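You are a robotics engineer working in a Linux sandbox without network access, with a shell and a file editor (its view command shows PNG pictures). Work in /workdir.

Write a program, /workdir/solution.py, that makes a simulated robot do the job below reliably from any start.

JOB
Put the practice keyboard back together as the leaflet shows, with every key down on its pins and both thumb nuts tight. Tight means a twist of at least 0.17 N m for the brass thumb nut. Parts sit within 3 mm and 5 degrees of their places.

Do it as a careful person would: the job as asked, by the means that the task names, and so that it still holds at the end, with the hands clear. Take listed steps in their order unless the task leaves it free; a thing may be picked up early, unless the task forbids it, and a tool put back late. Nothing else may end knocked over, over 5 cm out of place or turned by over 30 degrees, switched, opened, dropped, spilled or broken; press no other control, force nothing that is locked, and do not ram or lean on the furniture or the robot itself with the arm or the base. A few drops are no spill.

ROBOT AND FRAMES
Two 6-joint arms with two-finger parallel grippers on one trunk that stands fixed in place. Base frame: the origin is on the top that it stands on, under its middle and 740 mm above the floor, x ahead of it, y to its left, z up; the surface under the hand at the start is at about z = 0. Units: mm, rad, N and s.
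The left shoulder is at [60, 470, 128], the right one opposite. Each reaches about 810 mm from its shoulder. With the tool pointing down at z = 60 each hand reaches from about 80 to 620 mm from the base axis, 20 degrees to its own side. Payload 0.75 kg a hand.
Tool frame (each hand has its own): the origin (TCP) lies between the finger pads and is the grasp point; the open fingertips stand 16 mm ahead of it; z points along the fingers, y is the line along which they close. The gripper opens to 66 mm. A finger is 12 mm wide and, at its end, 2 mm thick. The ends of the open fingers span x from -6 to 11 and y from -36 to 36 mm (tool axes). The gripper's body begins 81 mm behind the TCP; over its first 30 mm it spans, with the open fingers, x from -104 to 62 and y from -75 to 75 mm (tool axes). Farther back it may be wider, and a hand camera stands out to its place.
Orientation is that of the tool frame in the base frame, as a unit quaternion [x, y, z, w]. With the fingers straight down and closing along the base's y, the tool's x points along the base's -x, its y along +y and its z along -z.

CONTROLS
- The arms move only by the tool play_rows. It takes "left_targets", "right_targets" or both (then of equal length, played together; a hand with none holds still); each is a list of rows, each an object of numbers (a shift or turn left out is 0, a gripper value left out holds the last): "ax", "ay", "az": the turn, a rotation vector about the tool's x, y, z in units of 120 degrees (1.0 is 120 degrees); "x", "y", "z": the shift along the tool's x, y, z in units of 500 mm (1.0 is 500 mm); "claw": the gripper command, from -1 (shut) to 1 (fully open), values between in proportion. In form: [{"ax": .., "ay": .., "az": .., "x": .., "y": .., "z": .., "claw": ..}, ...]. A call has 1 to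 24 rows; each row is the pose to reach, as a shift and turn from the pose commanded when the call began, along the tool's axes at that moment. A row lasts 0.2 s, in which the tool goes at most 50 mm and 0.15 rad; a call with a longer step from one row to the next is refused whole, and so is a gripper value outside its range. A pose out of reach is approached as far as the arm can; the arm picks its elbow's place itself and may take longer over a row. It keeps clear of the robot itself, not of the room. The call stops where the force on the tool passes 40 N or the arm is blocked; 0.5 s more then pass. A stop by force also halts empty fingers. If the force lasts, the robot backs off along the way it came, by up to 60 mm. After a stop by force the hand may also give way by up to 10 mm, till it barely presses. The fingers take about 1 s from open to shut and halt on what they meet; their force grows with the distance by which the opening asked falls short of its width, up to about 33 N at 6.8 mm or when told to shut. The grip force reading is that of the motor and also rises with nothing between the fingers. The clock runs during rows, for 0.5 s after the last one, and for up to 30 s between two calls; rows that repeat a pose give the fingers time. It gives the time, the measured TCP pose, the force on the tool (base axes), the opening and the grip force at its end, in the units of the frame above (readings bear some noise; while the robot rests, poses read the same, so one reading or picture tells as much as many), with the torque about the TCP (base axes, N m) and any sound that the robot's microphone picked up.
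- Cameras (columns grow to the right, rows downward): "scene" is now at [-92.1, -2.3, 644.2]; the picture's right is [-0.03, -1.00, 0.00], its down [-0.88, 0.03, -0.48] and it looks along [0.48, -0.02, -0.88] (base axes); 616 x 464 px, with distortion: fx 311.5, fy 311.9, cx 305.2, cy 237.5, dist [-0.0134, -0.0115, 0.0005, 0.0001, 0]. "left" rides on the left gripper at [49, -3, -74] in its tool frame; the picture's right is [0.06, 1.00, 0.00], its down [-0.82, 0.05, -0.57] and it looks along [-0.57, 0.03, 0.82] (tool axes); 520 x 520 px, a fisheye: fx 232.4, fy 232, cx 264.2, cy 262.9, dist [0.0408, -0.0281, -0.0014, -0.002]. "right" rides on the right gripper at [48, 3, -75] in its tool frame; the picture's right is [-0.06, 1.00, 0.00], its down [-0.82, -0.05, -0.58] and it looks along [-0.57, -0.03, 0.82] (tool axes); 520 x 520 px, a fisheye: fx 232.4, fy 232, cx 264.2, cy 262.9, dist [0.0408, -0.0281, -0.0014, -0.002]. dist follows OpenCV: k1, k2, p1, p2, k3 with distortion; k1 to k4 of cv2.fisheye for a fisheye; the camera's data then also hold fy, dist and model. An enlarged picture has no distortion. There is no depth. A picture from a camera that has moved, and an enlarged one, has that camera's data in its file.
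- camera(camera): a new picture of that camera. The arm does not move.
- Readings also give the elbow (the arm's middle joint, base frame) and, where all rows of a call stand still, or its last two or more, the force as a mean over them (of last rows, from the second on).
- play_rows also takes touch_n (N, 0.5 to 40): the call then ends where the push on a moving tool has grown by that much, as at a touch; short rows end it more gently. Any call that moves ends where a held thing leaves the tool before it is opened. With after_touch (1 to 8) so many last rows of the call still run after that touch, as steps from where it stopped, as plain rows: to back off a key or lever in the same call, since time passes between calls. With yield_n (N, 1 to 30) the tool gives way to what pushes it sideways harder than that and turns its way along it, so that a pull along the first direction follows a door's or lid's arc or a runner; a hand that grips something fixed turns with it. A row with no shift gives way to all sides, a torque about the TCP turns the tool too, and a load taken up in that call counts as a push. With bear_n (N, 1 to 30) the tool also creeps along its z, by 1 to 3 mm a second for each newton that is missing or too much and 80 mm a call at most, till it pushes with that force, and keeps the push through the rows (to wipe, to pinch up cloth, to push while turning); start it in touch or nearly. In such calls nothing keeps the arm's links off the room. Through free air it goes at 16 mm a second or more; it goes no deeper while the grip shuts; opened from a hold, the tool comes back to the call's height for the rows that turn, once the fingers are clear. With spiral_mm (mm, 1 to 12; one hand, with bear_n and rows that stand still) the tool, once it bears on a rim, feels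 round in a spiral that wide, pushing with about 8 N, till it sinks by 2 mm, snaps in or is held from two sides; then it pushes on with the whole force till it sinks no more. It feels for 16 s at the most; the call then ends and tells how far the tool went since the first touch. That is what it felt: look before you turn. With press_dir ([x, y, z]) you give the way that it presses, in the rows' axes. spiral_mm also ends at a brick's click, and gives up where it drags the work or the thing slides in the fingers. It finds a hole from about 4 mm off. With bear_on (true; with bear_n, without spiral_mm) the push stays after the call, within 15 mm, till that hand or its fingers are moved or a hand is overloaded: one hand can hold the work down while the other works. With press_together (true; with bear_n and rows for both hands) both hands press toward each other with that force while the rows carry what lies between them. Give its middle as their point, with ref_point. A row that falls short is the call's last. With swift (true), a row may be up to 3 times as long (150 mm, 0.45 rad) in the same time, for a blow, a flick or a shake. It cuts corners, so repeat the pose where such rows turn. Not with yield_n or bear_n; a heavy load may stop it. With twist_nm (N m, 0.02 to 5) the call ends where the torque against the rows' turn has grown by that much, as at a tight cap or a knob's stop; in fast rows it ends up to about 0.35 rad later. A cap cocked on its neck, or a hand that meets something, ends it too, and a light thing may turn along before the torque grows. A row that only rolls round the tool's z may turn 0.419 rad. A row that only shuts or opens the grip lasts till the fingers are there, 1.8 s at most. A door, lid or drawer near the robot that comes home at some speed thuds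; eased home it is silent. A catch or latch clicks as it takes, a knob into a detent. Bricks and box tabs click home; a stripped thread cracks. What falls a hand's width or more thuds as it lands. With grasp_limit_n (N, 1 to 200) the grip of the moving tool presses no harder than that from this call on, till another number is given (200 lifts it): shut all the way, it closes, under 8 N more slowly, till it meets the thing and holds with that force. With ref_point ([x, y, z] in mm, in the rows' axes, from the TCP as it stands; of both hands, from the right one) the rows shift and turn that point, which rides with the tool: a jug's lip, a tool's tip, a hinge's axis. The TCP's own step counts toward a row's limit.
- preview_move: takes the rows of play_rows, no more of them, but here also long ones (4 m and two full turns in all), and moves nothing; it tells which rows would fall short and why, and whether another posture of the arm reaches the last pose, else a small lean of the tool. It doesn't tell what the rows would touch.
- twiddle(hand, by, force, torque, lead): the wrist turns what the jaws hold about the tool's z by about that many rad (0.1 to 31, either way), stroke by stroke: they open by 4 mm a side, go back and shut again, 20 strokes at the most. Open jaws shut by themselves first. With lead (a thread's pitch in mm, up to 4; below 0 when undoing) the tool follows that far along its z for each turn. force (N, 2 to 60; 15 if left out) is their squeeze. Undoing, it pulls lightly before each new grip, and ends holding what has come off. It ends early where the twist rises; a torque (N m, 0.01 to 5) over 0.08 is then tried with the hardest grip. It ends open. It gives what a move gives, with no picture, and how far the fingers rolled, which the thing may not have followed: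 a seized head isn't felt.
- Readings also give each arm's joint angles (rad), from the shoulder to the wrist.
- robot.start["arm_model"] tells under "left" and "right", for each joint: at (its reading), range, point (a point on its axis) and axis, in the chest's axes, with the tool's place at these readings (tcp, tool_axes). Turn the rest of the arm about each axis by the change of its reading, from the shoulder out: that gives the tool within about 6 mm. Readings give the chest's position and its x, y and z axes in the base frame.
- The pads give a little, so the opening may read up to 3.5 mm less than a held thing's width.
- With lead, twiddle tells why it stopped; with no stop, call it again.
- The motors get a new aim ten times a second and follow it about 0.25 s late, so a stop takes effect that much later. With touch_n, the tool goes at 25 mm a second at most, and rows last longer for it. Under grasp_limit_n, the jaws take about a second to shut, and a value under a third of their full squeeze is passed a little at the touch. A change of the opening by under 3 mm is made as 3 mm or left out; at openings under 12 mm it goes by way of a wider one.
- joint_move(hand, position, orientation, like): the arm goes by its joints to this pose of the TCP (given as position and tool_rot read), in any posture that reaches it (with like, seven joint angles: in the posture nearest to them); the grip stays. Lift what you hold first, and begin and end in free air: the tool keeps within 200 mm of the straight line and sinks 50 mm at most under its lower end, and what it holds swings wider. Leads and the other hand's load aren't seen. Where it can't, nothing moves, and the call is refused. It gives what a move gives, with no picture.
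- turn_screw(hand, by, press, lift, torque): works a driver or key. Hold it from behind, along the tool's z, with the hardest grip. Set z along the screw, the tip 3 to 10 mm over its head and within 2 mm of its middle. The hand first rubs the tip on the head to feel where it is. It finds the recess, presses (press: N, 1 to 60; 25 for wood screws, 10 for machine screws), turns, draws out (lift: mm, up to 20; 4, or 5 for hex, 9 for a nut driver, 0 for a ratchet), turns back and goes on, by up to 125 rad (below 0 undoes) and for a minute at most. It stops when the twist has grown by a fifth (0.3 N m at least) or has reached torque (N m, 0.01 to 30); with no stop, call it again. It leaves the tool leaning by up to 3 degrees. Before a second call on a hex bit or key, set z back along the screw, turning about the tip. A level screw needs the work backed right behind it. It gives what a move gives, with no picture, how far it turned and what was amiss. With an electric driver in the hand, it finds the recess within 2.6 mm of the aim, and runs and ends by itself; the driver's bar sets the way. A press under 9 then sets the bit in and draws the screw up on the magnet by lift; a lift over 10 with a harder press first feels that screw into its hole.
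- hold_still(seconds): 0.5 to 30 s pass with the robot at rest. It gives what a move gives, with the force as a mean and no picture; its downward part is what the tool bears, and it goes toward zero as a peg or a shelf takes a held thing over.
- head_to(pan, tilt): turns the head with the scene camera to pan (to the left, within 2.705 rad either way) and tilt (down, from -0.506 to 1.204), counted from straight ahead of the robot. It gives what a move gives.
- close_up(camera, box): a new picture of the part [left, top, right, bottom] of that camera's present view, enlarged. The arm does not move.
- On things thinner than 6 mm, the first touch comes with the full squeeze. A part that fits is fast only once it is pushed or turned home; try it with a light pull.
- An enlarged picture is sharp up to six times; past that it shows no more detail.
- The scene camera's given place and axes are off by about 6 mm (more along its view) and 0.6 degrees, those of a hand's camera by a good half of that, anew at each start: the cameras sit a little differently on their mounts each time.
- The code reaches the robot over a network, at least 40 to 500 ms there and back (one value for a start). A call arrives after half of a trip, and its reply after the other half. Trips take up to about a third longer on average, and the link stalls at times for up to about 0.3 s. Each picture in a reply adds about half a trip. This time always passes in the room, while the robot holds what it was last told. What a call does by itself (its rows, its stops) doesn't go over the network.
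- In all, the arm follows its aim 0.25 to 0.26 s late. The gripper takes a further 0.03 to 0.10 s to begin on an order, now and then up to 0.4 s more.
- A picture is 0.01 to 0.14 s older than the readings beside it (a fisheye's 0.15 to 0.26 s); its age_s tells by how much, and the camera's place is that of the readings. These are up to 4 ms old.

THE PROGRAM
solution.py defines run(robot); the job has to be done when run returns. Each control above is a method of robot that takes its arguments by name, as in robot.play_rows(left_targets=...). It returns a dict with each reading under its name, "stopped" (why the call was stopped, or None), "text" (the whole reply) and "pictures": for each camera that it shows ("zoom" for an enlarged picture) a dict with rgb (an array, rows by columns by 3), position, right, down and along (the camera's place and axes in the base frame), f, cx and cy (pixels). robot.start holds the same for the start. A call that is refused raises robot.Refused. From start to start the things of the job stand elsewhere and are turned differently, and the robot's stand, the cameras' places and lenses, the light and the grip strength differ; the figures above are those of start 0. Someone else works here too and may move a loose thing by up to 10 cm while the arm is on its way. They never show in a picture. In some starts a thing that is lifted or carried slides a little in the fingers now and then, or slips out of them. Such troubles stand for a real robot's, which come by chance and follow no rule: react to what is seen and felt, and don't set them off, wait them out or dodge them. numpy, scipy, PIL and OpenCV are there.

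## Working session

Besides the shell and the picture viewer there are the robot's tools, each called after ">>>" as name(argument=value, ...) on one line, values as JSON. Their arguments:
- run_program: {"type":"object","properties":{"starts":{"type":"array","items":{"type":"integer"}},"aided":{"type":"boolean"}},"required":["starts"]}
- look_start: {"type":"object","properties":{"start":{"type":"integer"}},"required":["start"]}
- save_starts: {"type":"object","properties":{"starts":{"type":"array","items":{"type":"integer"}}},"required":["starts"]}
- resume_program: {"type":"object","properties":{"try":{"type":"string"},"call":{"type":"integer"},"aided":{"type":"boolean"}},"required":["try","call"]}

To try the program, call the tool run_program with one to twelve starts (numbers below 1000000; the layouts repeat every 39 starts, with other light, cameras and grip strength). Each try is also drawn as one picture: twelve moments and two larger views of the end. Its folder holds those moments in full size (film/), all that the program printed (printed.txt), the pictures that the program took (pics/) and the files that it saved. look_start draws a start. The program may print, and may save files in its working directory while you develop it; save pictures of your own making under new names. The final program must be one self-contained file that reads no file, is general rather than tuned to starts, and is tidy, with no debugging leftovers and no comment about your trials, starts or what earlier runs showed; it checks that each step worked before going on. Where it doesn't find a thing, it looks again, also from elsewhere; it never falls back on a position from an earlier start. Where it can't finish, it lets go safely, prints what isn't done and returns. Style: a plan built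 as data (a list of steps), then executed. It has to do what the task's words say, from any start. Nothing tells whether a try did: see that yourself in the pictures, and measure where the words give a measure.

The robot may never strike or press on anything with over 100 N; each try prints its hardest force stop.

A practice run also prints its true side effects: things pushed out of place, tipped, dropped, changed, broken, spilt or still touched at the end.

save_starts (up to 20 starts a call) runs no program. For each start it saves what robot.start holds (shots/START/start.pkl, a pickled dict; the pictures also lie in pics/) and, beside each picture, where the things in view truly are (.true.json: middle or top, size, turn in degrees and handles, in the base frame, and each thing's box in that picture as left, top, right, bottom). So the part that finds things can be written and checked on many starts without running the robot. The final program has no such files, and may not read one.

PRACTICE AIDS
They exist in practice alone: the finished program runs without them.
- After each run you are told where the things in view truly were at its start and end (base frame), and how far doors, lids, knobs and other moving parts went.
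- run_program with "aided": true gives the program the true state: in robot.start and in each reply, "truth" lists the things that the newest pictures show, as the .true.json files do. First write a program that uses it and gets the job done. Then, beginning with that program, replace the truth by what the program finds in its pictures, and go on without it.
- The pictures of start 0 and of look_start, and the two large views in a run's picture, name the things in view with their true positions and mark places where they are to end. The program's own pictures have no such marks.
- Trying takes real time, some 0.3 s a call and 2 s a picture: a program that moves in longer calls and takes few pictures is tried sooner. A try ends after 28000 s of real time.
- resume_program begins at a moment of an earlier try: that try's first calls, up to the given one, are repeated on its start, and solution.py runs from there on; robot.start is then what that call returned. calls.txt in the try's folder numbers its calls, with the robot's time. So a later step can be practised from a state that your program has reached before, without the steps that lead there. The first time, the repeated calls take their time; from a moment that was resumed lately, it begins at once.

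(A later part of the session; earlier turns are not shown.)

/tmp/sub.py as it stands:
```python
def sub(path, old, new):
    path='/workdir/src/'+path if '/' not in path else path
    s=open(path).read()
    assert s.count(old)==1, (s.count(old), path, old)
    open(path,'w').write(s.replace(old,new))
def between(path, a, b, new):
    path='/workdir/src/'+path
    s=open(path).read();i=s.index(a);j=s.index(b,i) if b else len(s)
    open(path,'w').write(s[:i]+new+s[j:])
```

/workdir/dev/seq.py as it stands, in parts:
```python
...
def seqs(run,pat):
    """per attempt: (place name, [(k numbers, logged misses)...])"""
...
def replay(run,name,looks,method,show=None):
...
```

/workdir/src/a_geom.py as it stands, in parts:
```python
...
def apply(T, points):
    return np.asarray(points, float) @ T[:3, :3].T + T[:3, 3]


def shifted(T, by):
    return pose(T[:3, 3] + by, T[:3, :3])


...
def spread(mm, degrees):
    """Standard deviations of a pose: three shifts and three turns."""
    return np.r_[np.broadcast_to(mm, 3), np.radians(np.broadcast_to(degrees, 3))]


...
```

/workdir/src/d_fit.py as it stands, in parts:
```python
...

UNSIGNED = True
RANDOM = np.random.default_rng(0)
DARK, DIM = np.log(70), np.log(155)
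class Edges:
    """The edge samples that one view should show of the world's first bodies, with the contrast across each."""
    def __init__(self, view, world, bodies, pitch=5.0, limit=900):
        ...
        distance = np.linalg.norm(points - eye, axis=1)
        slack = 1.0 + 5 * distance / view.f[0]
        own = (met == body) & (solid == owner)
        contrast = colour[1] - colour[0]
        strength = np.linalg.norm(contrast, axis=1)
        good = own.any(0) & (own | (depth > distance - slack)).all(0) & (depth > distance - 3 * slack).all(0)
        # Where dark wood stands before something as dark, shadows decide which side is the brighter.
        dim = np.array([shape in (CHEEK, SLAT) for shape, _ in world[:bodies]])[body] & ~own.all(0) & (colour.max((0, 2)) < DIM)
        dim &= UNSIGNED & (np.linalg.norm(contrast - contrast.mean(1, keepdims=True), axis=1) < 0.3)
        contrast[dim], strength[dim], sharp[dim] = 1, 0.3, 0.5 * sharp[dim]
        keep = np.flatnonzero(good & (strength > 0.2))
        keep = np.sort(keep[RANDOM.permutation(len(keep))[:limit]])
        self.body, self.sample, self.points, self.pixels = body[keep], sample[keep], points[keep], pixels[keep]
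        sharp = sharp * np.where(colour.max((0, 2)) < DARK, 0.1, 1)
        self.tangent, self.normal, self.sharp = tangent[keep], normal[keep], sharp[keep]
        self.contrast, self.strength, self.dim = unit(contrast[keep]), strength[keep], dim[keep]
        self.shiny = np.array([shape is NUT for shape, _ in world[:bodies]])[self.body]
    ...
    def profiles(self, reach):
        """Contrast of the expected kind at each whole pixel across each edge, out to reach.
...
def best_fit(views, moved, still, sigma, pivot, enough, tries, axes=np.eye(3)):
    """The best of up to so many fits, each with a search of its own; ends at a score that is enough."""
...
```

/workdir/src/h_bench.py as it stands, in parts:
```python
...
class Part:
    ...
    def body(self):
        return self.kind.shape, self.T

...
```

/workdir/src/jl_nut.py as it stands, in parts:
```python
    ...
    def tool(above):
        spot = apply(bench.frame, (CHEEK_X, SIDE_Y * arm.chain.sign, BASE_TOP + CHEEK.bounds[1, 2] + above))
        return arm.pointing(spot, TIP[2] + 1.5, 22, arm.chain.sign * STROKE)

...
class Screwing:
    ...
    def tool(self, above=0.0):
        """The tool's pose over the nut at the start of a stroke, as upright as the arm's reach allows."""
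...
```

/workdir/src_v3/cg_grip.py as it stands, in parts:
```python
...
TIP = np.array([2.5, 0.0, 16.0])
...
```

View /workdir/pics/tmp.png

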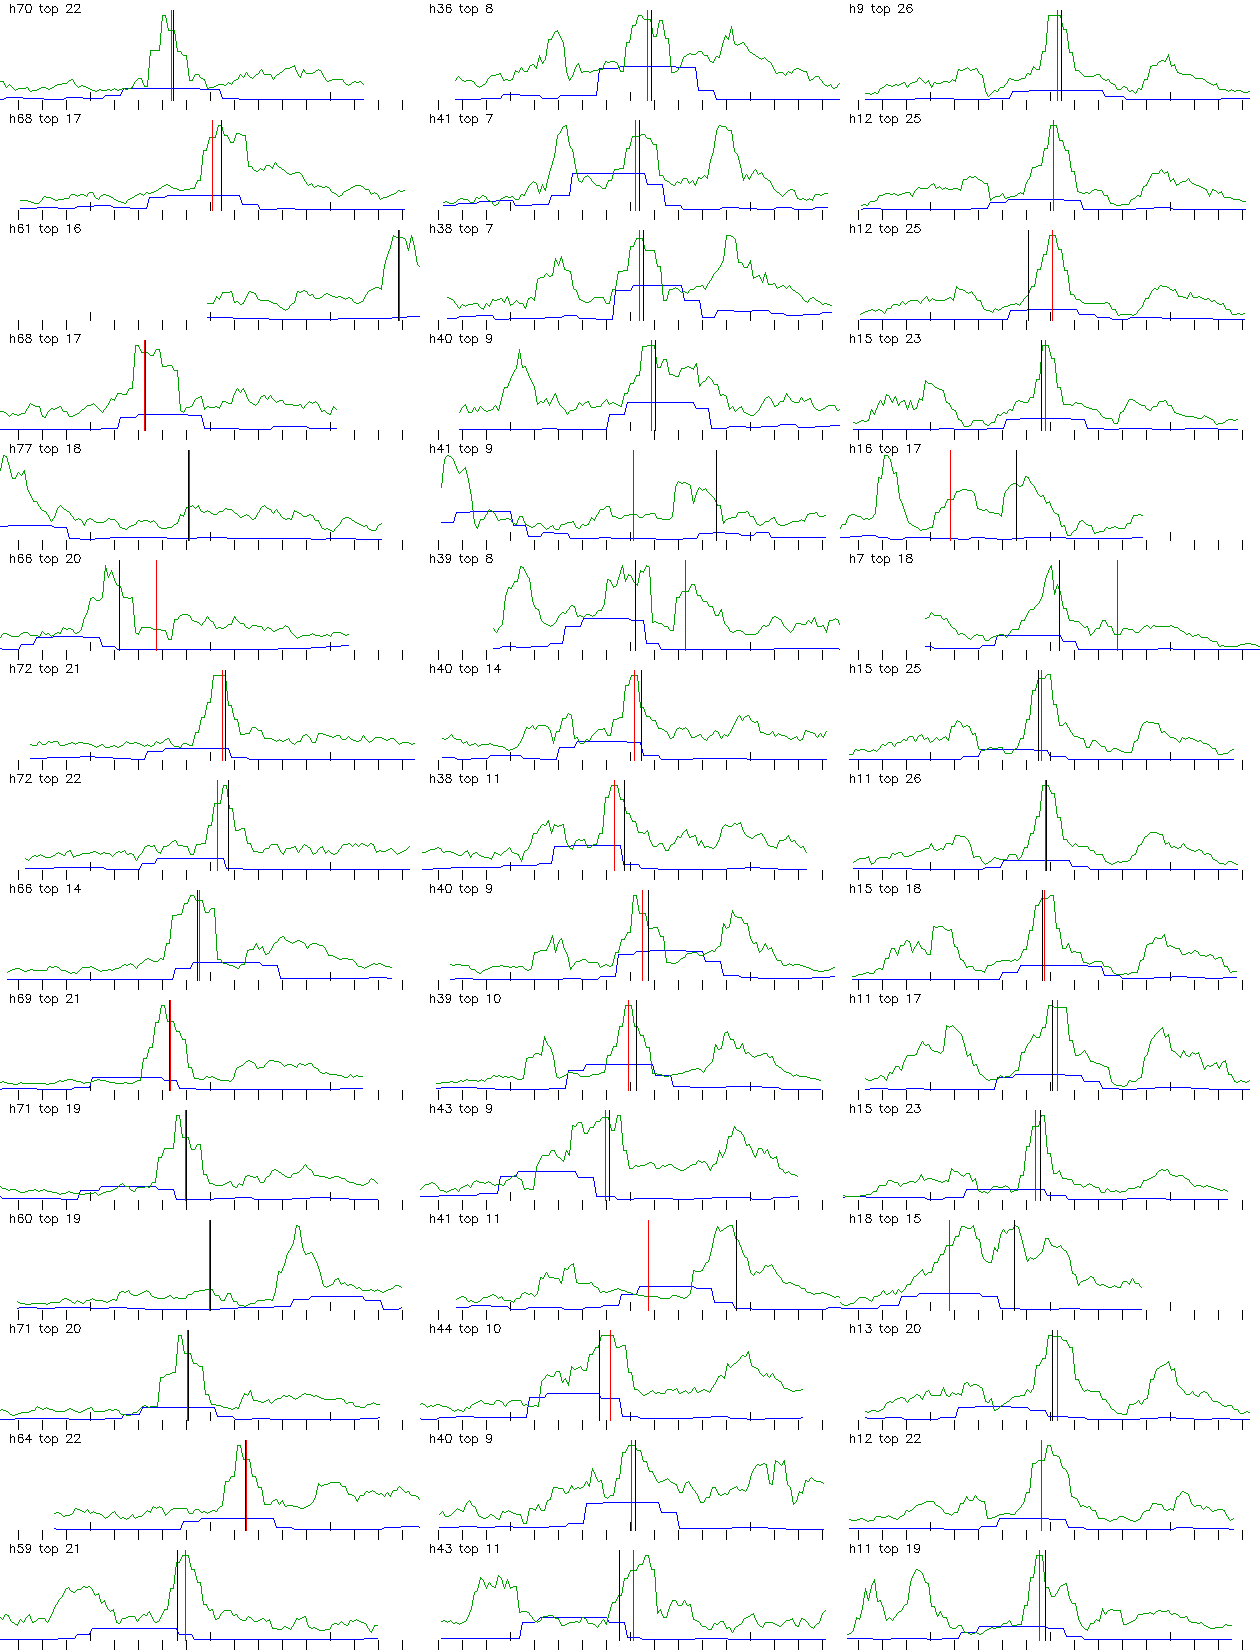

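```bash
cd /workdir; for s in 124 126 131 135; do echo "#### $s"; ./sl 032_start$s "cheek|slat|rail" | sed 's/\[k[0-9]*\]//g' | cut -c1-230 | grep -v '^ *$' | head -48; done
```

```text
#### 124
1491 == seating the left cheek t 1076.8 call 580
  route left cheek 9.9 [('right', ([-36., 0., 29.]), ([0.5, 0. , -0.9]), 0)] route left cheek 6.8 [('right', ([-35., -0., 28.]), ([0.5, -0. , -0.9]), 0)]  1520 ASTRAY right [-2. 44. -43. 3. 13. -14.]
  1524 seen [0.8 1.4 40.1 0.8 1.3 39.5]  h38/37 h37/37
  1531 seen [0.6 -1.1 36.6 0.6 -2.4 36.6]  h31/31 h31/31 h44/44 h35/35 h32/32 h32/32 h27/28 h21/21
  1551 seen [2.2 -0.9 21. 2.2 -0.5 21.1]  h18/18 h15/15 h12/12 h12/12 h8/8
  1578 seen [1.6 -0.7 9.1 1.6 -0.4 9.0] 
  1591 SEATED left cheek 0.4 [0.1 -0.3 -0.3 0.1 -0.4 -0.3] 
1591 == seating the right cheek t 1150.7 call 625
  route right cheek 12.3 [('left', ([-18., 0., 17.]), ([0.3, -1. , -0.]), 0), ('right', ([18., 0., 26.]), ([0., 0., -1.]), 0)] route right cheek 11.0 [('left', ([-17., -1., 17.]), ([0.3, -1. , 0.]), 0), ('right', ([18., 0., 26.]),
  1673 seen [1.8 4.9 67.0 1.8 4.1 67.1]  h50/51 h42/43
  1680 seen [0.2 4.7 42.4 0.2 4.6 42.5]  h34/34 h32/32 h39/39 h37/37 h32/33 h31/31 h38/38 h36/36 h34/34 h31/32 h31/31 h31/31
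  1704 seen [0.8 2.1 30.6 0.8 2.3 30.4]  h30/30 h30/30 h30/30 h30/30 h30/30
  1728 seen [0.6 2.2 31.0 0.6 2.4 30.4]  h31/31 h31/31 h30/31 h30/31 h30/31
  1751 seen [0.3 2.2 30.5 0.3 2.1 30.0]  h30/30 h30/30 h30/30 h30/30 h30/30
  1775 seen [-0.2 2.0 30.8 -0.2 1.8 30.6]  h31/31 h30/31 h43/43
  1786 TROUBLE seating the right cheek Trouble("the cheek didn't find its guides")
1828 == seating the right cheek t 1333.3 call 725
  route right cheek 3.0 [('right', ([0., 0., 26.]), ([0., 0., -1.]), 0)] route right cheek 2.2 [('right', ([-0., 0., 26.]), ([-0., 0., -1.]), 0)] 
  1867 seen [-2.5 3.5 64.4 -2.5 3.9 62.7]  h49/48 h41/42
  1873 seen [1.3 -1.2 42.0 1.3 -1.2 43.5]  h33/33 h30/30 h38/37 h36/36 h32/32 h31/31 h24/24
  1885 seen [-0.4 0.1 24.2 -0.4 0.0 24.4]  h16/16 h11/11
  1893 seen [0.2 -0.1 10.5 0.2 -0.1 10.6] 
  1900 SEATED right cheek 0.8 [0.9 0.4 0.8 0.9 -0.2 1.] 
1900 == seating the front slat t 1395.8 call 764
  route front slat 5.6 [('left', ([0., 0., 20.]), ([0., 0., -1.]), 0)] route front slat 4.2 [('left', ([-0., 0., 20.]), ([-0., -0., -1.]), 0)] 
  1937 seen [-2.6 -3.0 69.8 -0.9 -3.2 61.5]  h47/46 h36/38
  1942 seen [-0.0 1.7 36.2 -0.6 1.7 37.9]  h36/35 h29/29 h21/21 h17/17 h27/26 h26/24 h17/18 h17/18 h27/27 h23/23 h17/19 h17/18 h11/11
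  1967 seen [0.8 0.9 9.4 1.3 0.9 11.0] 
  1973 seen [1.1 0.6 10.2 2.1 0.6 10.9] 
  1982 SEATED front slat 0.9 [0.6 0.1 0.5 1.0 0.1 0.3] 
1982 == seating the red rail t 1467.9 call 808
  route red rail 1.6 [('right', ([0., 0., 5.]), ([-0.3, 0. , -1.]), 0)] route red rail 0.0 [('right', ([-0., -0., 6.]), ([-0.3, 0. , -1.]), 0)] 
  2011 seen [0.7 -1.0 47.2 1.2 -1.3 58.2]  h40/41 h34/34
  2017 seen [0.2 0.5 33.5 -0.7 0.5 34.2]  h31/32 h23/23 h21/21
  2025 seen [0.4 -0.6 21.1 0.4 -0.6 21.2]  h11/11 h3/3 h0/1 h1/1 h1/1
  2045 seen [0.1 0.7 1.1 -0.1 0.7 0.3] 
  2054 SEATED red rail 0.7 [-0.2 0.4 1.1 -0.4 0.4 0.2] 
#### 126
1452 == seating the left cheek t 1015.2 call 566
  route left cheek 3.2 [('left', ([0., 0., 26.]), ([0., 0., -1.]), 0)] route left cheek 2.2 [('left', ([-1., -0., 26.]), ([-0., 0., -1.]), 0)] 
  1483 seen [4.5 -6.7 62.3 4.5 -6.9 63.0]  h46/46 h41/41
  1490 seen [0.1 1.0 42.0 0.1 1.7 41.]  h31/31 h31/31 h39/39 h35/35 h32/32 h31/31 h30/30 h30/30
  1514 seen [-0.1 -2.2 30.3 -0.1 -2.4 29.9]  h30/30 h30/30 h30/30 h30/30 h30/30
  1540 seen [-0.2 -2.4 30.5 -0.2 -2.2 29.9]  h30/30 h30/30 h30/30 h30/30 h30/30
  1567 seen [-0.2 -2.4 30.1 -0.2 -2.1 29.9]  h30/30 h29/30 h30/30 h30/30 h30/30
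  1593 seen [-0.7 -2.5 30.5 -0.7 -2.1 30.]  h30/31 h30/31 h43/43
  1606 TROUBLE seating the left cheek Trouble("the cheek didn't find its guides")
1623 == seating the left cheek t 1103.3 call 633
  route left cheek 1.8 [('left', ([-1., 1., 25.]), ([0.1, 0.2, -1.]), 0)] 
  1636 TROUBLE seating the left cheek Trouble('the cheek is not made out in the hand')
1678 == seating the left cheek t 1158.7 call 659
  route left cheek 3.0 [('left', ([0., 0., 26.]), ([0., 0., -1.]), 0)] route left cheek 2.5 [('left', ([0., -0., 25.]), ([-0., -0., -1.]), 0)] 
  1718 seen [1.3 -2.9 64.4 1.3 -3.5 64.2]  h47/47 h40/40
  1724 seen [0.5 0.5 40.1 0.5 0.3 40.4]  h32/32 h30/30 h38/38 h36/36 h31/31 h31/31 h24/24
  1737 seen [-0.8 -0.3 23.8 -0.8 -0.3 24.1]  h15/15 h10/10
  1749 seen [-1.1 -0.5 10.5 -1.1 -0.5 10.1] 
  1755 SEATED left cheek 0.8 [-0.1 0.2 0.0 -0.1 0.2 0.0] 
1755 == seating the right cheek t 1219.2 call 698
  route right cheek 3.3 [('right', ([0., 0., 26.]), ([0., 0., -1.]), 0)] route right cheek 2.5 [('right', ([-0., 0., 25.]), ([0., 0., -1.]), 0)] 
  1785 seen [3.2 1.8 65.2 3.2 1.2 64.7]  h46/46 h41/41
  1791 seen [-0.6 3.5 41.0 -0.6 3.3 41.3]  h33/33 h30/30 h39/39 h36/36 h33/34 h31/32 h27/28 h22/22
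  1810 seen [-0.9 1.6 22.3 -0.9 1.7 21.6]  h13/13 h10/10
  1823 seen [0.1 1.4 10.1 0.1 1.5 10.3] 
  1834 SEATED right cheek 0.8 [0.1 0.4 0.3 0.1 0.5 0.2] 
1834 == seating the front slat t 1279.7 call 739
  route front slat 5.9 [('right', ([0., 0., 20.]), ([0., 0., -1.]), 0)] route front slat 3.9 [('right', ([0., -0., 21.]), ([-0., -0., -1.]), 0)] 
  1861 seen [1.6 0.9 67.6 1.5 0.9 65.8]  h47/48 h40/39
  1867 seen [-3.1 0.7 40.5 -2.8 0.7 39.3]  h36/36 h28/28 h21/22 h18/18 h15/15 h14/14
  1883 seen [-1.2 0.2 12.1 -1.7 0.2 16.4]  h42/41
  1888 TROUBLE seating the front slat Trouble("the front slat didn't find its guides")
1908 == seating the front slat t 1335.7 call 780
  route front slat 3.8 [('right', ([-10., 0., 22.]), ([-0.1, 0. , -1.]), 0)] 
  1915 seen [1.0 15.7 61.0 0.1 15.1 77.1]  h47/48 h40/41
  1922 seen [0.0 1.1 37.8 -1.2 1.1 40.0]  h36/36 h28/28 h21/21 h19/19 h13/12
  1934 seen [1.9 -1.7 12.4 12.9 -3.0 -7.3]  h3/3
  1948 seen [0.2 -1.0 5.3 3.4 -1.1 1.9] 
  1956 SEATED front slat 0.4 [-4.6 0.0 1.2 -4.1 0.0 0.3] 
  1964 SEATED front slat 0.5 [-0.4 -0.2 1.8 0.7 -0.2 1.8] 
1964 == seating the red rail t 1380.2 call 807
  route red rail 1.9 [('right', ([0., 0., 5.]), ([0.3, 0. , -1.]), 0)] route red rail 0.0 [('right', ([-0., 0., 6.]), ([0.3, -0. , -1.]), 0)] 
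  1990 seen [-0.6 -2.2 45.3 1.1 -2.3 50.3]  h40/39 h30/29
  1996 seen [-1.2 -0.2 30.8 -0.2 -0.2 31.6]  h25/26 h27/27 h32/32 h33/34 h28/27 h26/25 h20/20
  2008 seen [-0.4 -0.5 20.0 -0.2 -0.5 19.9]  h9/9 h2/2 h1/1
  2016 seen [-0.5 -0.0 1.5 -0.4 -0.0 0.6] 
  2024 SEATED red rail 0.7 [-0.5 0.0 0.8 -0.4 0.0 -0.3] 
#### 131
1670 == seating the left cheek t 1092.7 call 600
  route left cheek 8.8 [('right', ([-18., 0., 29.]), ([0.5, 0. , -0.9]), 0)] route left cheek 5.2 [('right', ([-18., -0., 28.]), ([0.5, 0. , -0.9]), 0)] 
  1703 seen [-9.5 1.2 56.5 -9.5 2.7 55.8]  h45/44 h38/37
  1710 seen [-2.5 2.5 37.7 -2.5 2.5 36.9]  h31/30 h28/27 h40/40 h36/35 h30/30 h30/30 h42/42 h31/31 h34/33 h30/30 h35/35 h35/35 h30/30 h29/29 h26/26 h15/14
  1742 seen [0.9 -1.2 14.5 0.9 -0.8 14.8]  h7/7
  1754 seen [0.9 -0.6 6.5 0.9 -0.6 6.7] 
  1767 SEATED left cheek 0.7 [0.1 -0.5 -0.0 0.1 -0.3 0.4] 
1767 == seating the right cheek t 1167.8 call 648
  route right cheek 12.3 [('left', ([-18., 1., 17.]), ([0., 1., -0.]), 0), ('right', ([18., 0., 27.]), ([-0.3, 0. , -1.]), 0)] route right cheek 11.0 [('left', ([-20., -0., 17.]), ([0., 1., -0.]), 0), ('right', ([18., -0., 8.]), (
  1838 seen [5.1 4.4 64.8 5.1 3.2 64.8]  h48/49 h40/40
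  1843 seen [-1.3 2.7 39.4 -1.3 2.7 39.2]  h33/33 h32/32 h41/41 h37/37 h33/32 h31/31 h39/39 h36/36 h33/32 h30/30 h26/26 h23/23
  1868 seen [-1. 1.7 23.7 -1.0 1.6 22.5]  h16/16 h11/11 h10/11 h8/8
  1889 seen [-0.7 1.4 7.1 -0.7 1.4 7.1] 
  1901 SEATED right cheek 0.8 [0.2 0.5 0.5 0.2 0.3 0.3] 
1901 == seating the front slat t 1277.9 call 713
  route front slat 6.3 [('right', ([0., 0., 20.]), ([0., 0., -1.]), 0)] route front slat 2.7 [('right', ([1., 1., 25.]), ([-0.1, -0. , -1.]), 0)] 
  1957 seen [1.9 1.2 73.8 4.1 1.1 67.0]  h50/50 h41/41
  1963 seen [1.0 0.9 40.1 0.4 0.9 41.0]  h33/33 h29/28 h21/20 h18/17 h25/24 h23/23 h19/19 h19/19 h14/14 h12/13
  1985 seen [-3.1 -0.9 14.5 -1.7 -1.0 9.0]  h44/43
  1992 TROUBLE seating the front slat Trouble("the front slat didn't find its guides")
2034 == seating the front slat t 1380.3 call 768
  route front slat 5.1 [('right', ([0., 0., 20.]), ([0., 0., -1.]), 0)] route front slat 5.2 [('right', ([0., 0., 20.]), ([0., 0., -1.]), 0)] route front slat 5.1 [('right', ([0., -0., 6.]), ([0., -0., 1.]), 0)] route front slat 5
  2565 seen [1.3 1.5 73.1 1.6 1.4 66.3]  h44/43 h40/39
  2570 seen [-0.2 -0.4 39.6 0.1 -0.4 37.9]  h33/33 h31/33 h22/22 h18/18 h25/24 h24/24 h21/21 h19/19 h12/12
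  2587 seen [0.2 -0.3 12.9 1.5 -0.3 11.0] 
  2593 seen [0.5 -0.3 13.0 2.3 -0.3 10.2] 
  2604 SEATED front slat 0.8 [0.6 -0.1 0.5 1.3 -0.1 -0.0] 
2604 == seating the red rail t 1662.0 call 848
  route red rail 2.0 [('right', ([0., 0., 5.]), ([0.3, 0. , -1.]), 0)] route red rail 2.1 [('right', ([0., 0., 5.]), ([-0.3, 0. , -1.]), 0)] route red rail 0.0 [('right', ([0., 0., 6.]), ([-0.3, 0. , -1.]), 0)] 
  2658 seen [0.4 -0.3 47.6 2.5 -0.4 54.9]  h38/38 h29/29
  2664 seen [-0.1 -0.7 29.2 -0.8 -0.7 28.5]  h26/25 h25/26 h21/23 h16/13
  2674 seen [-0.6 -0.8 15. -0.4 -0.9 13.2]  h9/10 h2/3 h2/2 h1/1
  2686 seen [-1.0 -1.0 1.7 -0.8 -1.0 1.2] 
  2694 SEATED red rail 0.7 [-1.5 -0.7 1.2 -1.0 -0.7 0.3] 
#### 135
1650 == seating the left cheek t 1251.7 call 554
  route left cheek 3.2 [('left', ([0., 0., 26.]), ([0., 0., -1.]), 0)] route left cheek 2.5 [('left', ([1., 0., 25.]), ([0., -0., -1.]), 0)] 
  1686 seen [2.7 -0.7 61.7 2.7 0.0 61.5]  h47/46 h41/41
  1693 seen [1.2 0.1 40.8 1.2 0.0 41.5]  h32/33 h30/31 h24/24
  1701 seen [0.4 -0.0 24.1 0.4 -0.2 24.2]  h15/15 h9/9
  1712 seen [-0.0 0.0 8.7 -0.0 0.1 9.7] 
  1727 SEATED left cheek 0.8 [0.2 0.2 0.4 0.2 0.2 0.8] 
1727 == seating the right cheek t 1323.2 call 590
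  route right cheek 3.2 [('right', ([0., 0., 26.]), ([0., 0., -1.]), 0)] route right cheek 2.7 [('right', ([0., 0., 25.]), ([0., -0., -1.]), 0)] 
  1762 seen [3.5 3.5 62.4 3.5 3.0 63.0]  h46/46 h40/40
  1769 seen [0.0 -0.5 39.6 0.0 -0.3 39.6]  h32/32 h30/30 h40/40 h35/35 h32/32 h30/30 h39/38 h36/36 h32/32 h32/32 h24/24
  1789 seen [0.2 0.2 23.6 0.2 0.5 24.0]  h16/16 h10/10
  1804 seen [0.1 1.0 9.4 0.1 1.0 9.6] 
  1817 SEATED right cheek 0.7 [0.1 -0.4 0.8 0.1 -0.1 1.3] 
1817 == seating the front slat t 1410.3 call 635
  route front slat 5.2 [('left', ([0., 0., 20.]), ([0., 0., -1.]), 0)] route front slat 3.9 [('left', ([-0., -0., 21.]), ([0., -0., -1.]), 0)] 
  1854 seen [3.2 -1.0 65.0 1.5 -1.0 62.9]  h48/48 h38/40
  1862 seen [-1.1 1.5 38.9 0.1 1.5 38.2]  h34/33 h27/28 h22/22 h21/21 h12/12
  1878 seen [-0.5 -0.6 14.4 -0.7 -0.7 6.9]  h43/43
  1885 TROUBLE seating the front slat Trouble("the front slat didn't find its guides")
1937 == seating the front slat t 1526.8 call 687
  route front slat 5.1 [('left', ([0., 0., 20.]), ([0., 0., -1.]), 0)] route front slat 4.0 [('left', ([-0., -0., 20.]), ([-0., 0., -1.]), 0)] 
  1973 seen [4.9 -3.3 69.3 5.5 -3.4 65.3]  h48/46 h39/39
  1980 seen [-1.2 0.5 39.3 -0.3 0.4 38.8]  h34/34 h30/30 h19/20 h17/17 h26/27 h25/24 h19/19 h18/18 h12/12
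  2002 seen [-4.7 0.2 13.5 -2.9 0.2 11.1] 
  2011 seen [-5.0 0.4 14. -3.1 0.4 11.5] 
  2026 SEATED front slat 0.8 [1.1 0.1 0.3 1.1 0.1 0.3] 
2026 == seating the red rail t 1600.5 call 726
  route red rail 1.6 [('right', ([0., 0., 5.]), ([-0.3, 0. , -1.]), 0)] route red rail 0.0 [('right', ([0., -1., 4.]), ([-0.3, 0. , -1.]), 0)] 
  2060 seen [-3.4 -0.3 53.0 -3.5 -0.3 56.5]  h42/43 h32/31
  2067 seen [-1.0 -0.5 31.6 -1.3 -0.5 30.9]  h27/26 h27/27 h39/40 h35/36 h29/30 h25/25 h19/20
  2081 seen [0.1 0.0 19.1 0.3 0.0 19.1]  h12/12 h4/5 h1/2 h1/1
  2100 seen [-0.0 -0.2 1.7 -0.3 -0.2 0.8] 
  2110 SEATED red rail 0.7 [0.5 -0.3 0.2 -0.3 -0.3 0.3] 
```

```bash
cd /workdir; rm -rf src_v4; cp -r src src_v4; python - <<'P'
exec(open('/tmp/sub.py').read())
sub('d_fit.py',"UNSIGNED = True\n","")
sub('d_fit.py',"dim &= UNSIGNED & (np.linalg.norm(contrast - contrast.mean(1, keepdims=True), axis=1) < 0.3)","dim &= np.linalg.norm(contrast - contrast.mean(1, keepdims=True), axis=1) < 0.3")
s=open('src/d_fit.py').read().rstrip('\n')+'''


def slide_to_ends(view, body, still, doubt):
    """The shift along a bar that lays its ends on edges; they are too small a share of it for a fit to search for them."""
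    edges, along, reach = Edges(view, [body] + still + view.grippers, 1, pitch=1.5, limit=5000), body[1][:3, 0], 60
    pace, shifts = edges.slope @ along, np.linspace(-2, 2, 161) * doubt
    ends = np.abs(pace) > 0.6 * np.linalg.norm(edges.slope, axis=1)
    support = (edges.support(edges.profiles(reach)) * edges.sharp[:, None])[ends]
    at = np.clip(np.rint(pace[ends, None] * shifts) + reach, 0, 2 * reach).astype(int)
    merit = (np.take_along_axis(support, at, 1).sum(0) + 2) / (1 + 0.25 * (shifts / doubt) ** 2)
    return shifts[merit.argmax()] * along


'''
open('src/d_fit.py','w').write(s)
P
cat > /tmp/t2.py <<'P'
exec(open('/workdir/dev/seq.py').read())
def new(roll,first=12,later=2.5):
    st={'n':0}
    def method(views,kind,tool,at,rest):
        T=tool@at;S=spread((2,0.7,1.5),(roll,2.5,0.6));piv=apply(tool,TIP-4*Z)
        r=best_fit(views,[(kind.shape,T)],rest,S,piv,0.55,3,tool[:3,:3]);T=r.motion@T
        if len(views)>1:
            T=shifted(T,slide_to_ends(views[1],(kind.shape,T),rest,later if st['n'] else first))
            r=best_fit(views,[(kind.shape,T)],rest,S*[0.35,1,1,1,1,1],piv,0.55,3,tool[:3,:3]);T=r.motion@T
        st['n']+=1
        return T,r.score
    return method
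f=lambda v:' '.join('%5.1f'%x for x in v)
for r in sys.argv[1].split(','):
    run='032_start'+r
    for name,looks in seqs(run,sys.argv[2]):
        print(r,name)
        Rs=[replay(run,name,looks[:5],new(float(x))) for x in sys.argv[3].split(',')]
        for rows in zip(*Rs): print('  ',f(rows[0][0]),*[' |'+f(m)+' %.2f'%sc for old,m,sc,_,_ in rows])
P
time python /tmp/t2.py 124,126,128,131,135,141,149,153 slat 0.8,2
```

```text
124 front slat
    -2.7  -3.0  69.8  -1.0  -3.2  61.5  | -2.6  -3.4  69.8  -1.1  -3.5  61.9 0.81  | -2.6  -3.4  69.7  -1.1  -3.5  61.9 0.81
    -0.0   1.8  36.3  -0.7   1.8  37.9  |  0.1   1.3  36.1  -0.8   1.3  38.2 0.81  |  0.1   1.3  36.1  -0.8   1.3  38.2 0.81
     0.8   0.9   9.4   1.3   0.9  11.1  |  0.0   0.5   9.0   0.3   0.5  11.2 0.83  | -0.1   0.5   9.0   0.1   0.5  11.1 0.84
     1.1   0.6  10.2   2.1   0.6  11.0  | -0.4   0.4   9.8   0.4   0.4  11.0 0.82  | -0.4   0.4   9.7   0.5   0.4  11.0 0.82
126 front slat
     1.6   0.9  67.6   1.5   0.9  65.9  |  1.8   0.4  67.5   1.0   0.4  66.7 0.78  |  1.8   0.4  67.5   1.0   0.4  66.7 0.78
    -3.2   0.8  40.6  -2.9   0.8  39.4  | -3.8   0.5  40.5  -3.6   0.5  39.4 0.71  | -3.7   0.5  40.6  -3.5   0.5  39.4 0.72
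    -1.2   0.3  12.2  -1.7   0.2  16.5  | -1.2   0.7  11.8  -1.8   0.7  16.5 0.75  | -1.2   0.5  11.8  -1.9   0.5  16.5 0.75
126 front slat
     1.1  15.7  61.0   0.2  15.1  77.1  |  1.0  16.5  61.1   0.2  15.9  77.2 0.73  |  1.0  16.5  61.1   0.2  15.9  77.2 0.73
     0.0   1.1  37.8  -1.2   1.1  40.1  | -0.1   0.7  37.9  -1.2   0.7  40.0 0.79  | -0.0   0.7  37.9  -1.2   0.7  40.0 0.79
     1.9  -1.8  12.5  13.0  -3.0  -7.3  |  0.7   0.2  11.8   0.9   0.2  10.8 0.78  |  0.6   0.2  11.8   0.8   0.2  10.8 0.78
     0.3  -1.1   5.4   3.5  -1.1   1.9  |  0.3   0.6   5.1  -7.9  -0.1  20.7 0.72  |  0.3   0.6   5.1  -7.8  -0.1  20.7 0.72
128 front slat
     6.2  -5.4  67.9   5.2  -5.5  60.8  |  6.2  -5.5  67.8   5.1  -5.6  60.8 0.77  |  6.3  -4.6  67.8   5.3  -4.7  60.7 0.76
     2.1   2.2  39.6   1.0   2.2  40.0  |  2.0   1.6  39.8   0.6   1.6  40.6 0.75  |  1.9   2.1  39.9   0.6   2.1  40.6 0.75
    -1.4  -0.7  14.4  -0.9  -0.7  10.3  |  0.2  -0.3  14.8   0.5  -0.4  11.1 0.81  |  0.1  -0.3  14.8   0.5  -0.3  11.1 0.80
128 front slat
     0.4  -1.8  76.7  -1.0  -2.5  60.6  |  0.4 -16.6  78.3  -0.8 -17.3  61.7 0.76  |  0.4 -16.6  78.3  -0.8 -17.3  61.7 0.76
    -0.4   7.2  41.0   0.9   7.2  37.7  | -0.4 -14.6  41.0  -0.1 -14.6  39.4 0.76  | -0.4 -14.6  41.0  -0.1 -14.6  39.4 0.76
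    -1.3  -2.8  15.0  -1.9  -3.0   6.0  |  0.4 -23.9  16.4  -0.4 -24.1   7.5 0.82  |  0.4 -23.7  16.4  -0.4 -23.9   7.4 0.81
128 front slat
    -2.0  -7.5  66.2   0.3  -7.5  67.5  | -2.0  -8.5  66.2   0.2  -8.5  67.8 0.77  | -1.9  -8.5  66.1   0.2  -8.5  67.8 0.76
     0.9   0.4  39.1  -0.0   0.4  39.2  |  0.9  -0.2  39.0  -0.1  -0.2  39.4 0.78  |  0.9  -0.2  39.0  -0.1  -0.2  39.4 0.78
    -2.1   0.8   6.1  -2.0   0.7   9.4  |  0.2   0.4   6.9   0.5   0.4   9.9 0.86  |  0.1   0.4   6.9   0.4   0.4   9.8 0.86
    -2.3   0.6   5.4  -2.5   0.6   9.3  |  0.1   0.4   6.6   0.5   0.3   9.5 0.86  |  0.1   0.4   6.6   0.5   0.4   9.5 0.86
131 front slat
     1.9   1.3  73.8   4.2   1.2  67.0  |  1.9   0.7  73.9   4.0   0.5  67.3 0.81  |  2.0   1.1  73.9   4.0   1.0  67.3 0.82
     1.1   0.9  40.2   0.5   0.9  41.1  |  1.1   0.4  40.1   0.5   0.4  41.1 0.76  |  1.1   0.4  40.1   0.5   0.4  41.1 0.76
    -3.2  -1.0  14.6  -1.8  -1.1   9.0  | -0.4  -0.6  14.8   0.4  -0.7  10.1 0.77  | -0.5  -0.6  14.8   0.3  -0.6  10.2 0.78
131 front slat
     1.3   1.6  73.2   1.6   1.4  66.4  |  1.2   0.6  73.5   1.6   0.5  66.5 0.79  |  1.2   0.7  73.5   1.6   0.5  66.6 0.78
    -0.2  -0.5  39.7   0.2  -0.5  37.9  |  0.8  -1.3  38.0   0.0  -1.3  38.1 0.74  |  0.8  -1.3  38.0   0.0  -1.3  38.1 0.74
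     0.2  -0.3  13.0   1.5  -0.3  11.1  |  0.6  -0.4  11.3   1.1  -0.4  10.7 0.75  |  0.6  -0.4  11.3   1.1  -0.4  10.7 0.75
     0.6  -0.3  13.1   2.3  -0.3  10.2  |  0.3  -0.3  11.5   1.1  -0.3  10.3 0.76  |  0.3  -0.3  11.4   1.0  -0.3  10.3 0.75
135 front slat
     3.3  -1.1  65.1   1.6  -1.1  63.0  |  2.1  -1.0  66.8   1.9  -1.0  62.5 0.78  |  2.2  -1.0  66.9   2.0  -1.1  62.5 0.78
    -1.2   1.5  38.9   0.2   1.5  38.3  | -1.6   0.9  39.6   0.0   0.9  38.5 0.74  | -1.6   0.9  39.6   0.0   0.9  38.5 0.74
    -0.6  -0.6  14.4  -0.8  -0.8   6.9  |  0.9  -0.3  15.5   1.1  -0.5   7.0 0.78  |  0.8  -0.4  15.5   1.1  -0.5   7.0 0.78
135 front slat
     4.9  -3.4  69.3   5.5  -3.4  65.3  |  5.4  -3.5  68.6   5.1  -3.6  65.9 0.64  |  5.5  -3.6  68.5   5.2  -3.6  65.9 0.63
    -1.3   0.5  39.4  -0.4   0.5  38.9  | -1.1  -0.1  39.1  -0.5  -0.1  39.1 0.72  | -1.1  -0.1  39.1  -0.5  -0.1  39.1 0.72
    -4.8   0.2  13.5  -2.9   0.2  11.2  | -0.5   0.7  11.0   0.2   0.7  10.9 0.76  | -0.6   0.4  11.0   0.1   0.4  10.9 0.76
    -5.1   0.5  14.0  -3.1   0.5  11.6  | -1.1   0.5  11.4  -0.3   0.5  11.2 0.77  | -1.1  -0.0  11.4  -0.3  -0.0  11.1 0.76
141 front slat
     3.0  -1.9  71.0   4.1  -2.1  63.6  |  3.0  -2.1  70.9   3.6  -2.2  64.4 0.74  |  3.1  -2.1  70.9   3.6  -2.2  64.4 0.73
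     0.9  -1.7  43.0  -0.0  -1.7  41.7  |  0.9  -4.4  43.0  -0.1  -4.5  41.8 0.76  |  0.9  -4.5  43.0  -0.1  -4.5  41.8 0.75
    -0.7  -0.8  16.5  -2.3  -0.9  10.3  |  1.1  -1.2  15.2  -0.4  -1.3   8.8 0.79  |  1.1  -1.2  15.2  -0.4  -1.3   8.8 0.79
141 front slat
     0.2   0.0  60.7   1.6  -0.1  66.0  |  0.5   7.0  60.6   1.7   6.9  66.3 0.78  |  0.5   7.0  60.6   1.7   6.9  66.3 0.78
    -0.1   8.9  41.2  -0.2   8.9  41.5  | -0.1   8.1  41.2  -0.3   8.1  41.6 0.77  | -0.1   8.1  41.2  -0.3   8.1  41.6 0.77
    -2.3  -2.9  17.9  -3.4  -3.0  11.0  | -1.3  -3.0  18.5  -0.9  -3.3   9.0 0.84  | -1.4  -3.0  18.5  -1.0  -3.3   9.0 0.84
141 front slat
     3.7  -1.8  71.0   4.8  -1.8  66.1  |  3.8  -2.0  70.9   4.8  -2.1  66.1 0.66  |  3.9  -2.0  70.8   4.9  -2.1  66.0 0.66
     0.1  -2.5  43.9  -0.1  -2.5  43.2  |  0.1  -1.6  43.8  -0.2  -1.6  43.4 0.74  |  0.1  -1.6  43.8  -0.2  -1.6  43.4 0.74
    -3.8   0.2  14.7  -4.0   0.2  14.2  | -0.5   0.5  13.4  -1.2   0.5  13.8 0.81  | -1.4   0.3  14.9  -1.1   0.3  13.5 0.74
    -5.0   1.1   5.1  -4.9   1.1   7.0  | -0.9   1.1   6.5  -0.6   1.1   8.2 0.81  | -0.9   0.9   6.5  -0.6   0.9   8.2 0.82
149 front slat
     2.7   3.0  64.5   1.2   3.0  67.6  |  2.8   2.9  64.4   0.9   2.9  68.0 0.83  |  2.8   2.9  64.4   1.0   2.9  68.0 0.84
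     0.7   0.4  39.0   0.6   0.4  38.4  |  1.4  -0.2  37.8   0.4  -0.2  38.8 0.74  |  1.4  -0.2  37.8   0.4  -0.2  38.8 0.74
     0.9  -0.7  12.6   0.5  -0.7  12.9  |  1.3  -0.5  12.0   0.3  -0.5  13.3 0.78  |  1.0  -0.5  11.9   0.1  -0.5  13.2 0.78
     1.0  -0.7  11.8   0.1  -0.7  12.9  |  1.2  -0.5  11.4   0.0  -0.5  13.1 0.78  |  1.0  -0.5  11.4  -0.2  -0.5  13.0 0.78
153 front slat
     0.6  -2.7  61.1  -1.5  -2.7  62.1  |  1.0  -1.9  60.5  -1.4  -1.9  61.8 0.69  |  2.0  -1.8  58.8  -1.8  -1.9  62.5 0.71
    -1.8  -0.9  46.2   0.1  -0.9  41.3  | -1.7   1.1  46.0  -0.1   1.1  41.6 0.72  | -1.7   1.1  46.0  -0.1   1.0  41.6 0.71
    -0.8  -0.3  11.4  -2.1  -0.4  14.3  |  0.8  -0.9  11.5   0.0  -0.9  13.2 0.80  |  0.7  -0.9  11.5  -0.0  -0.9  13.3 0.80
    -1.1   0.9   9.2  -1.2   0.9   7.9  |  0.8  -0.0   9.3   0.4  -0.0   8.4 0.83  |  0.8  -0.0   9.3   0.4  -0.0   8.4 0.83
real	0m23.049s
user	0m44.911s
sys	0m0.153s
```

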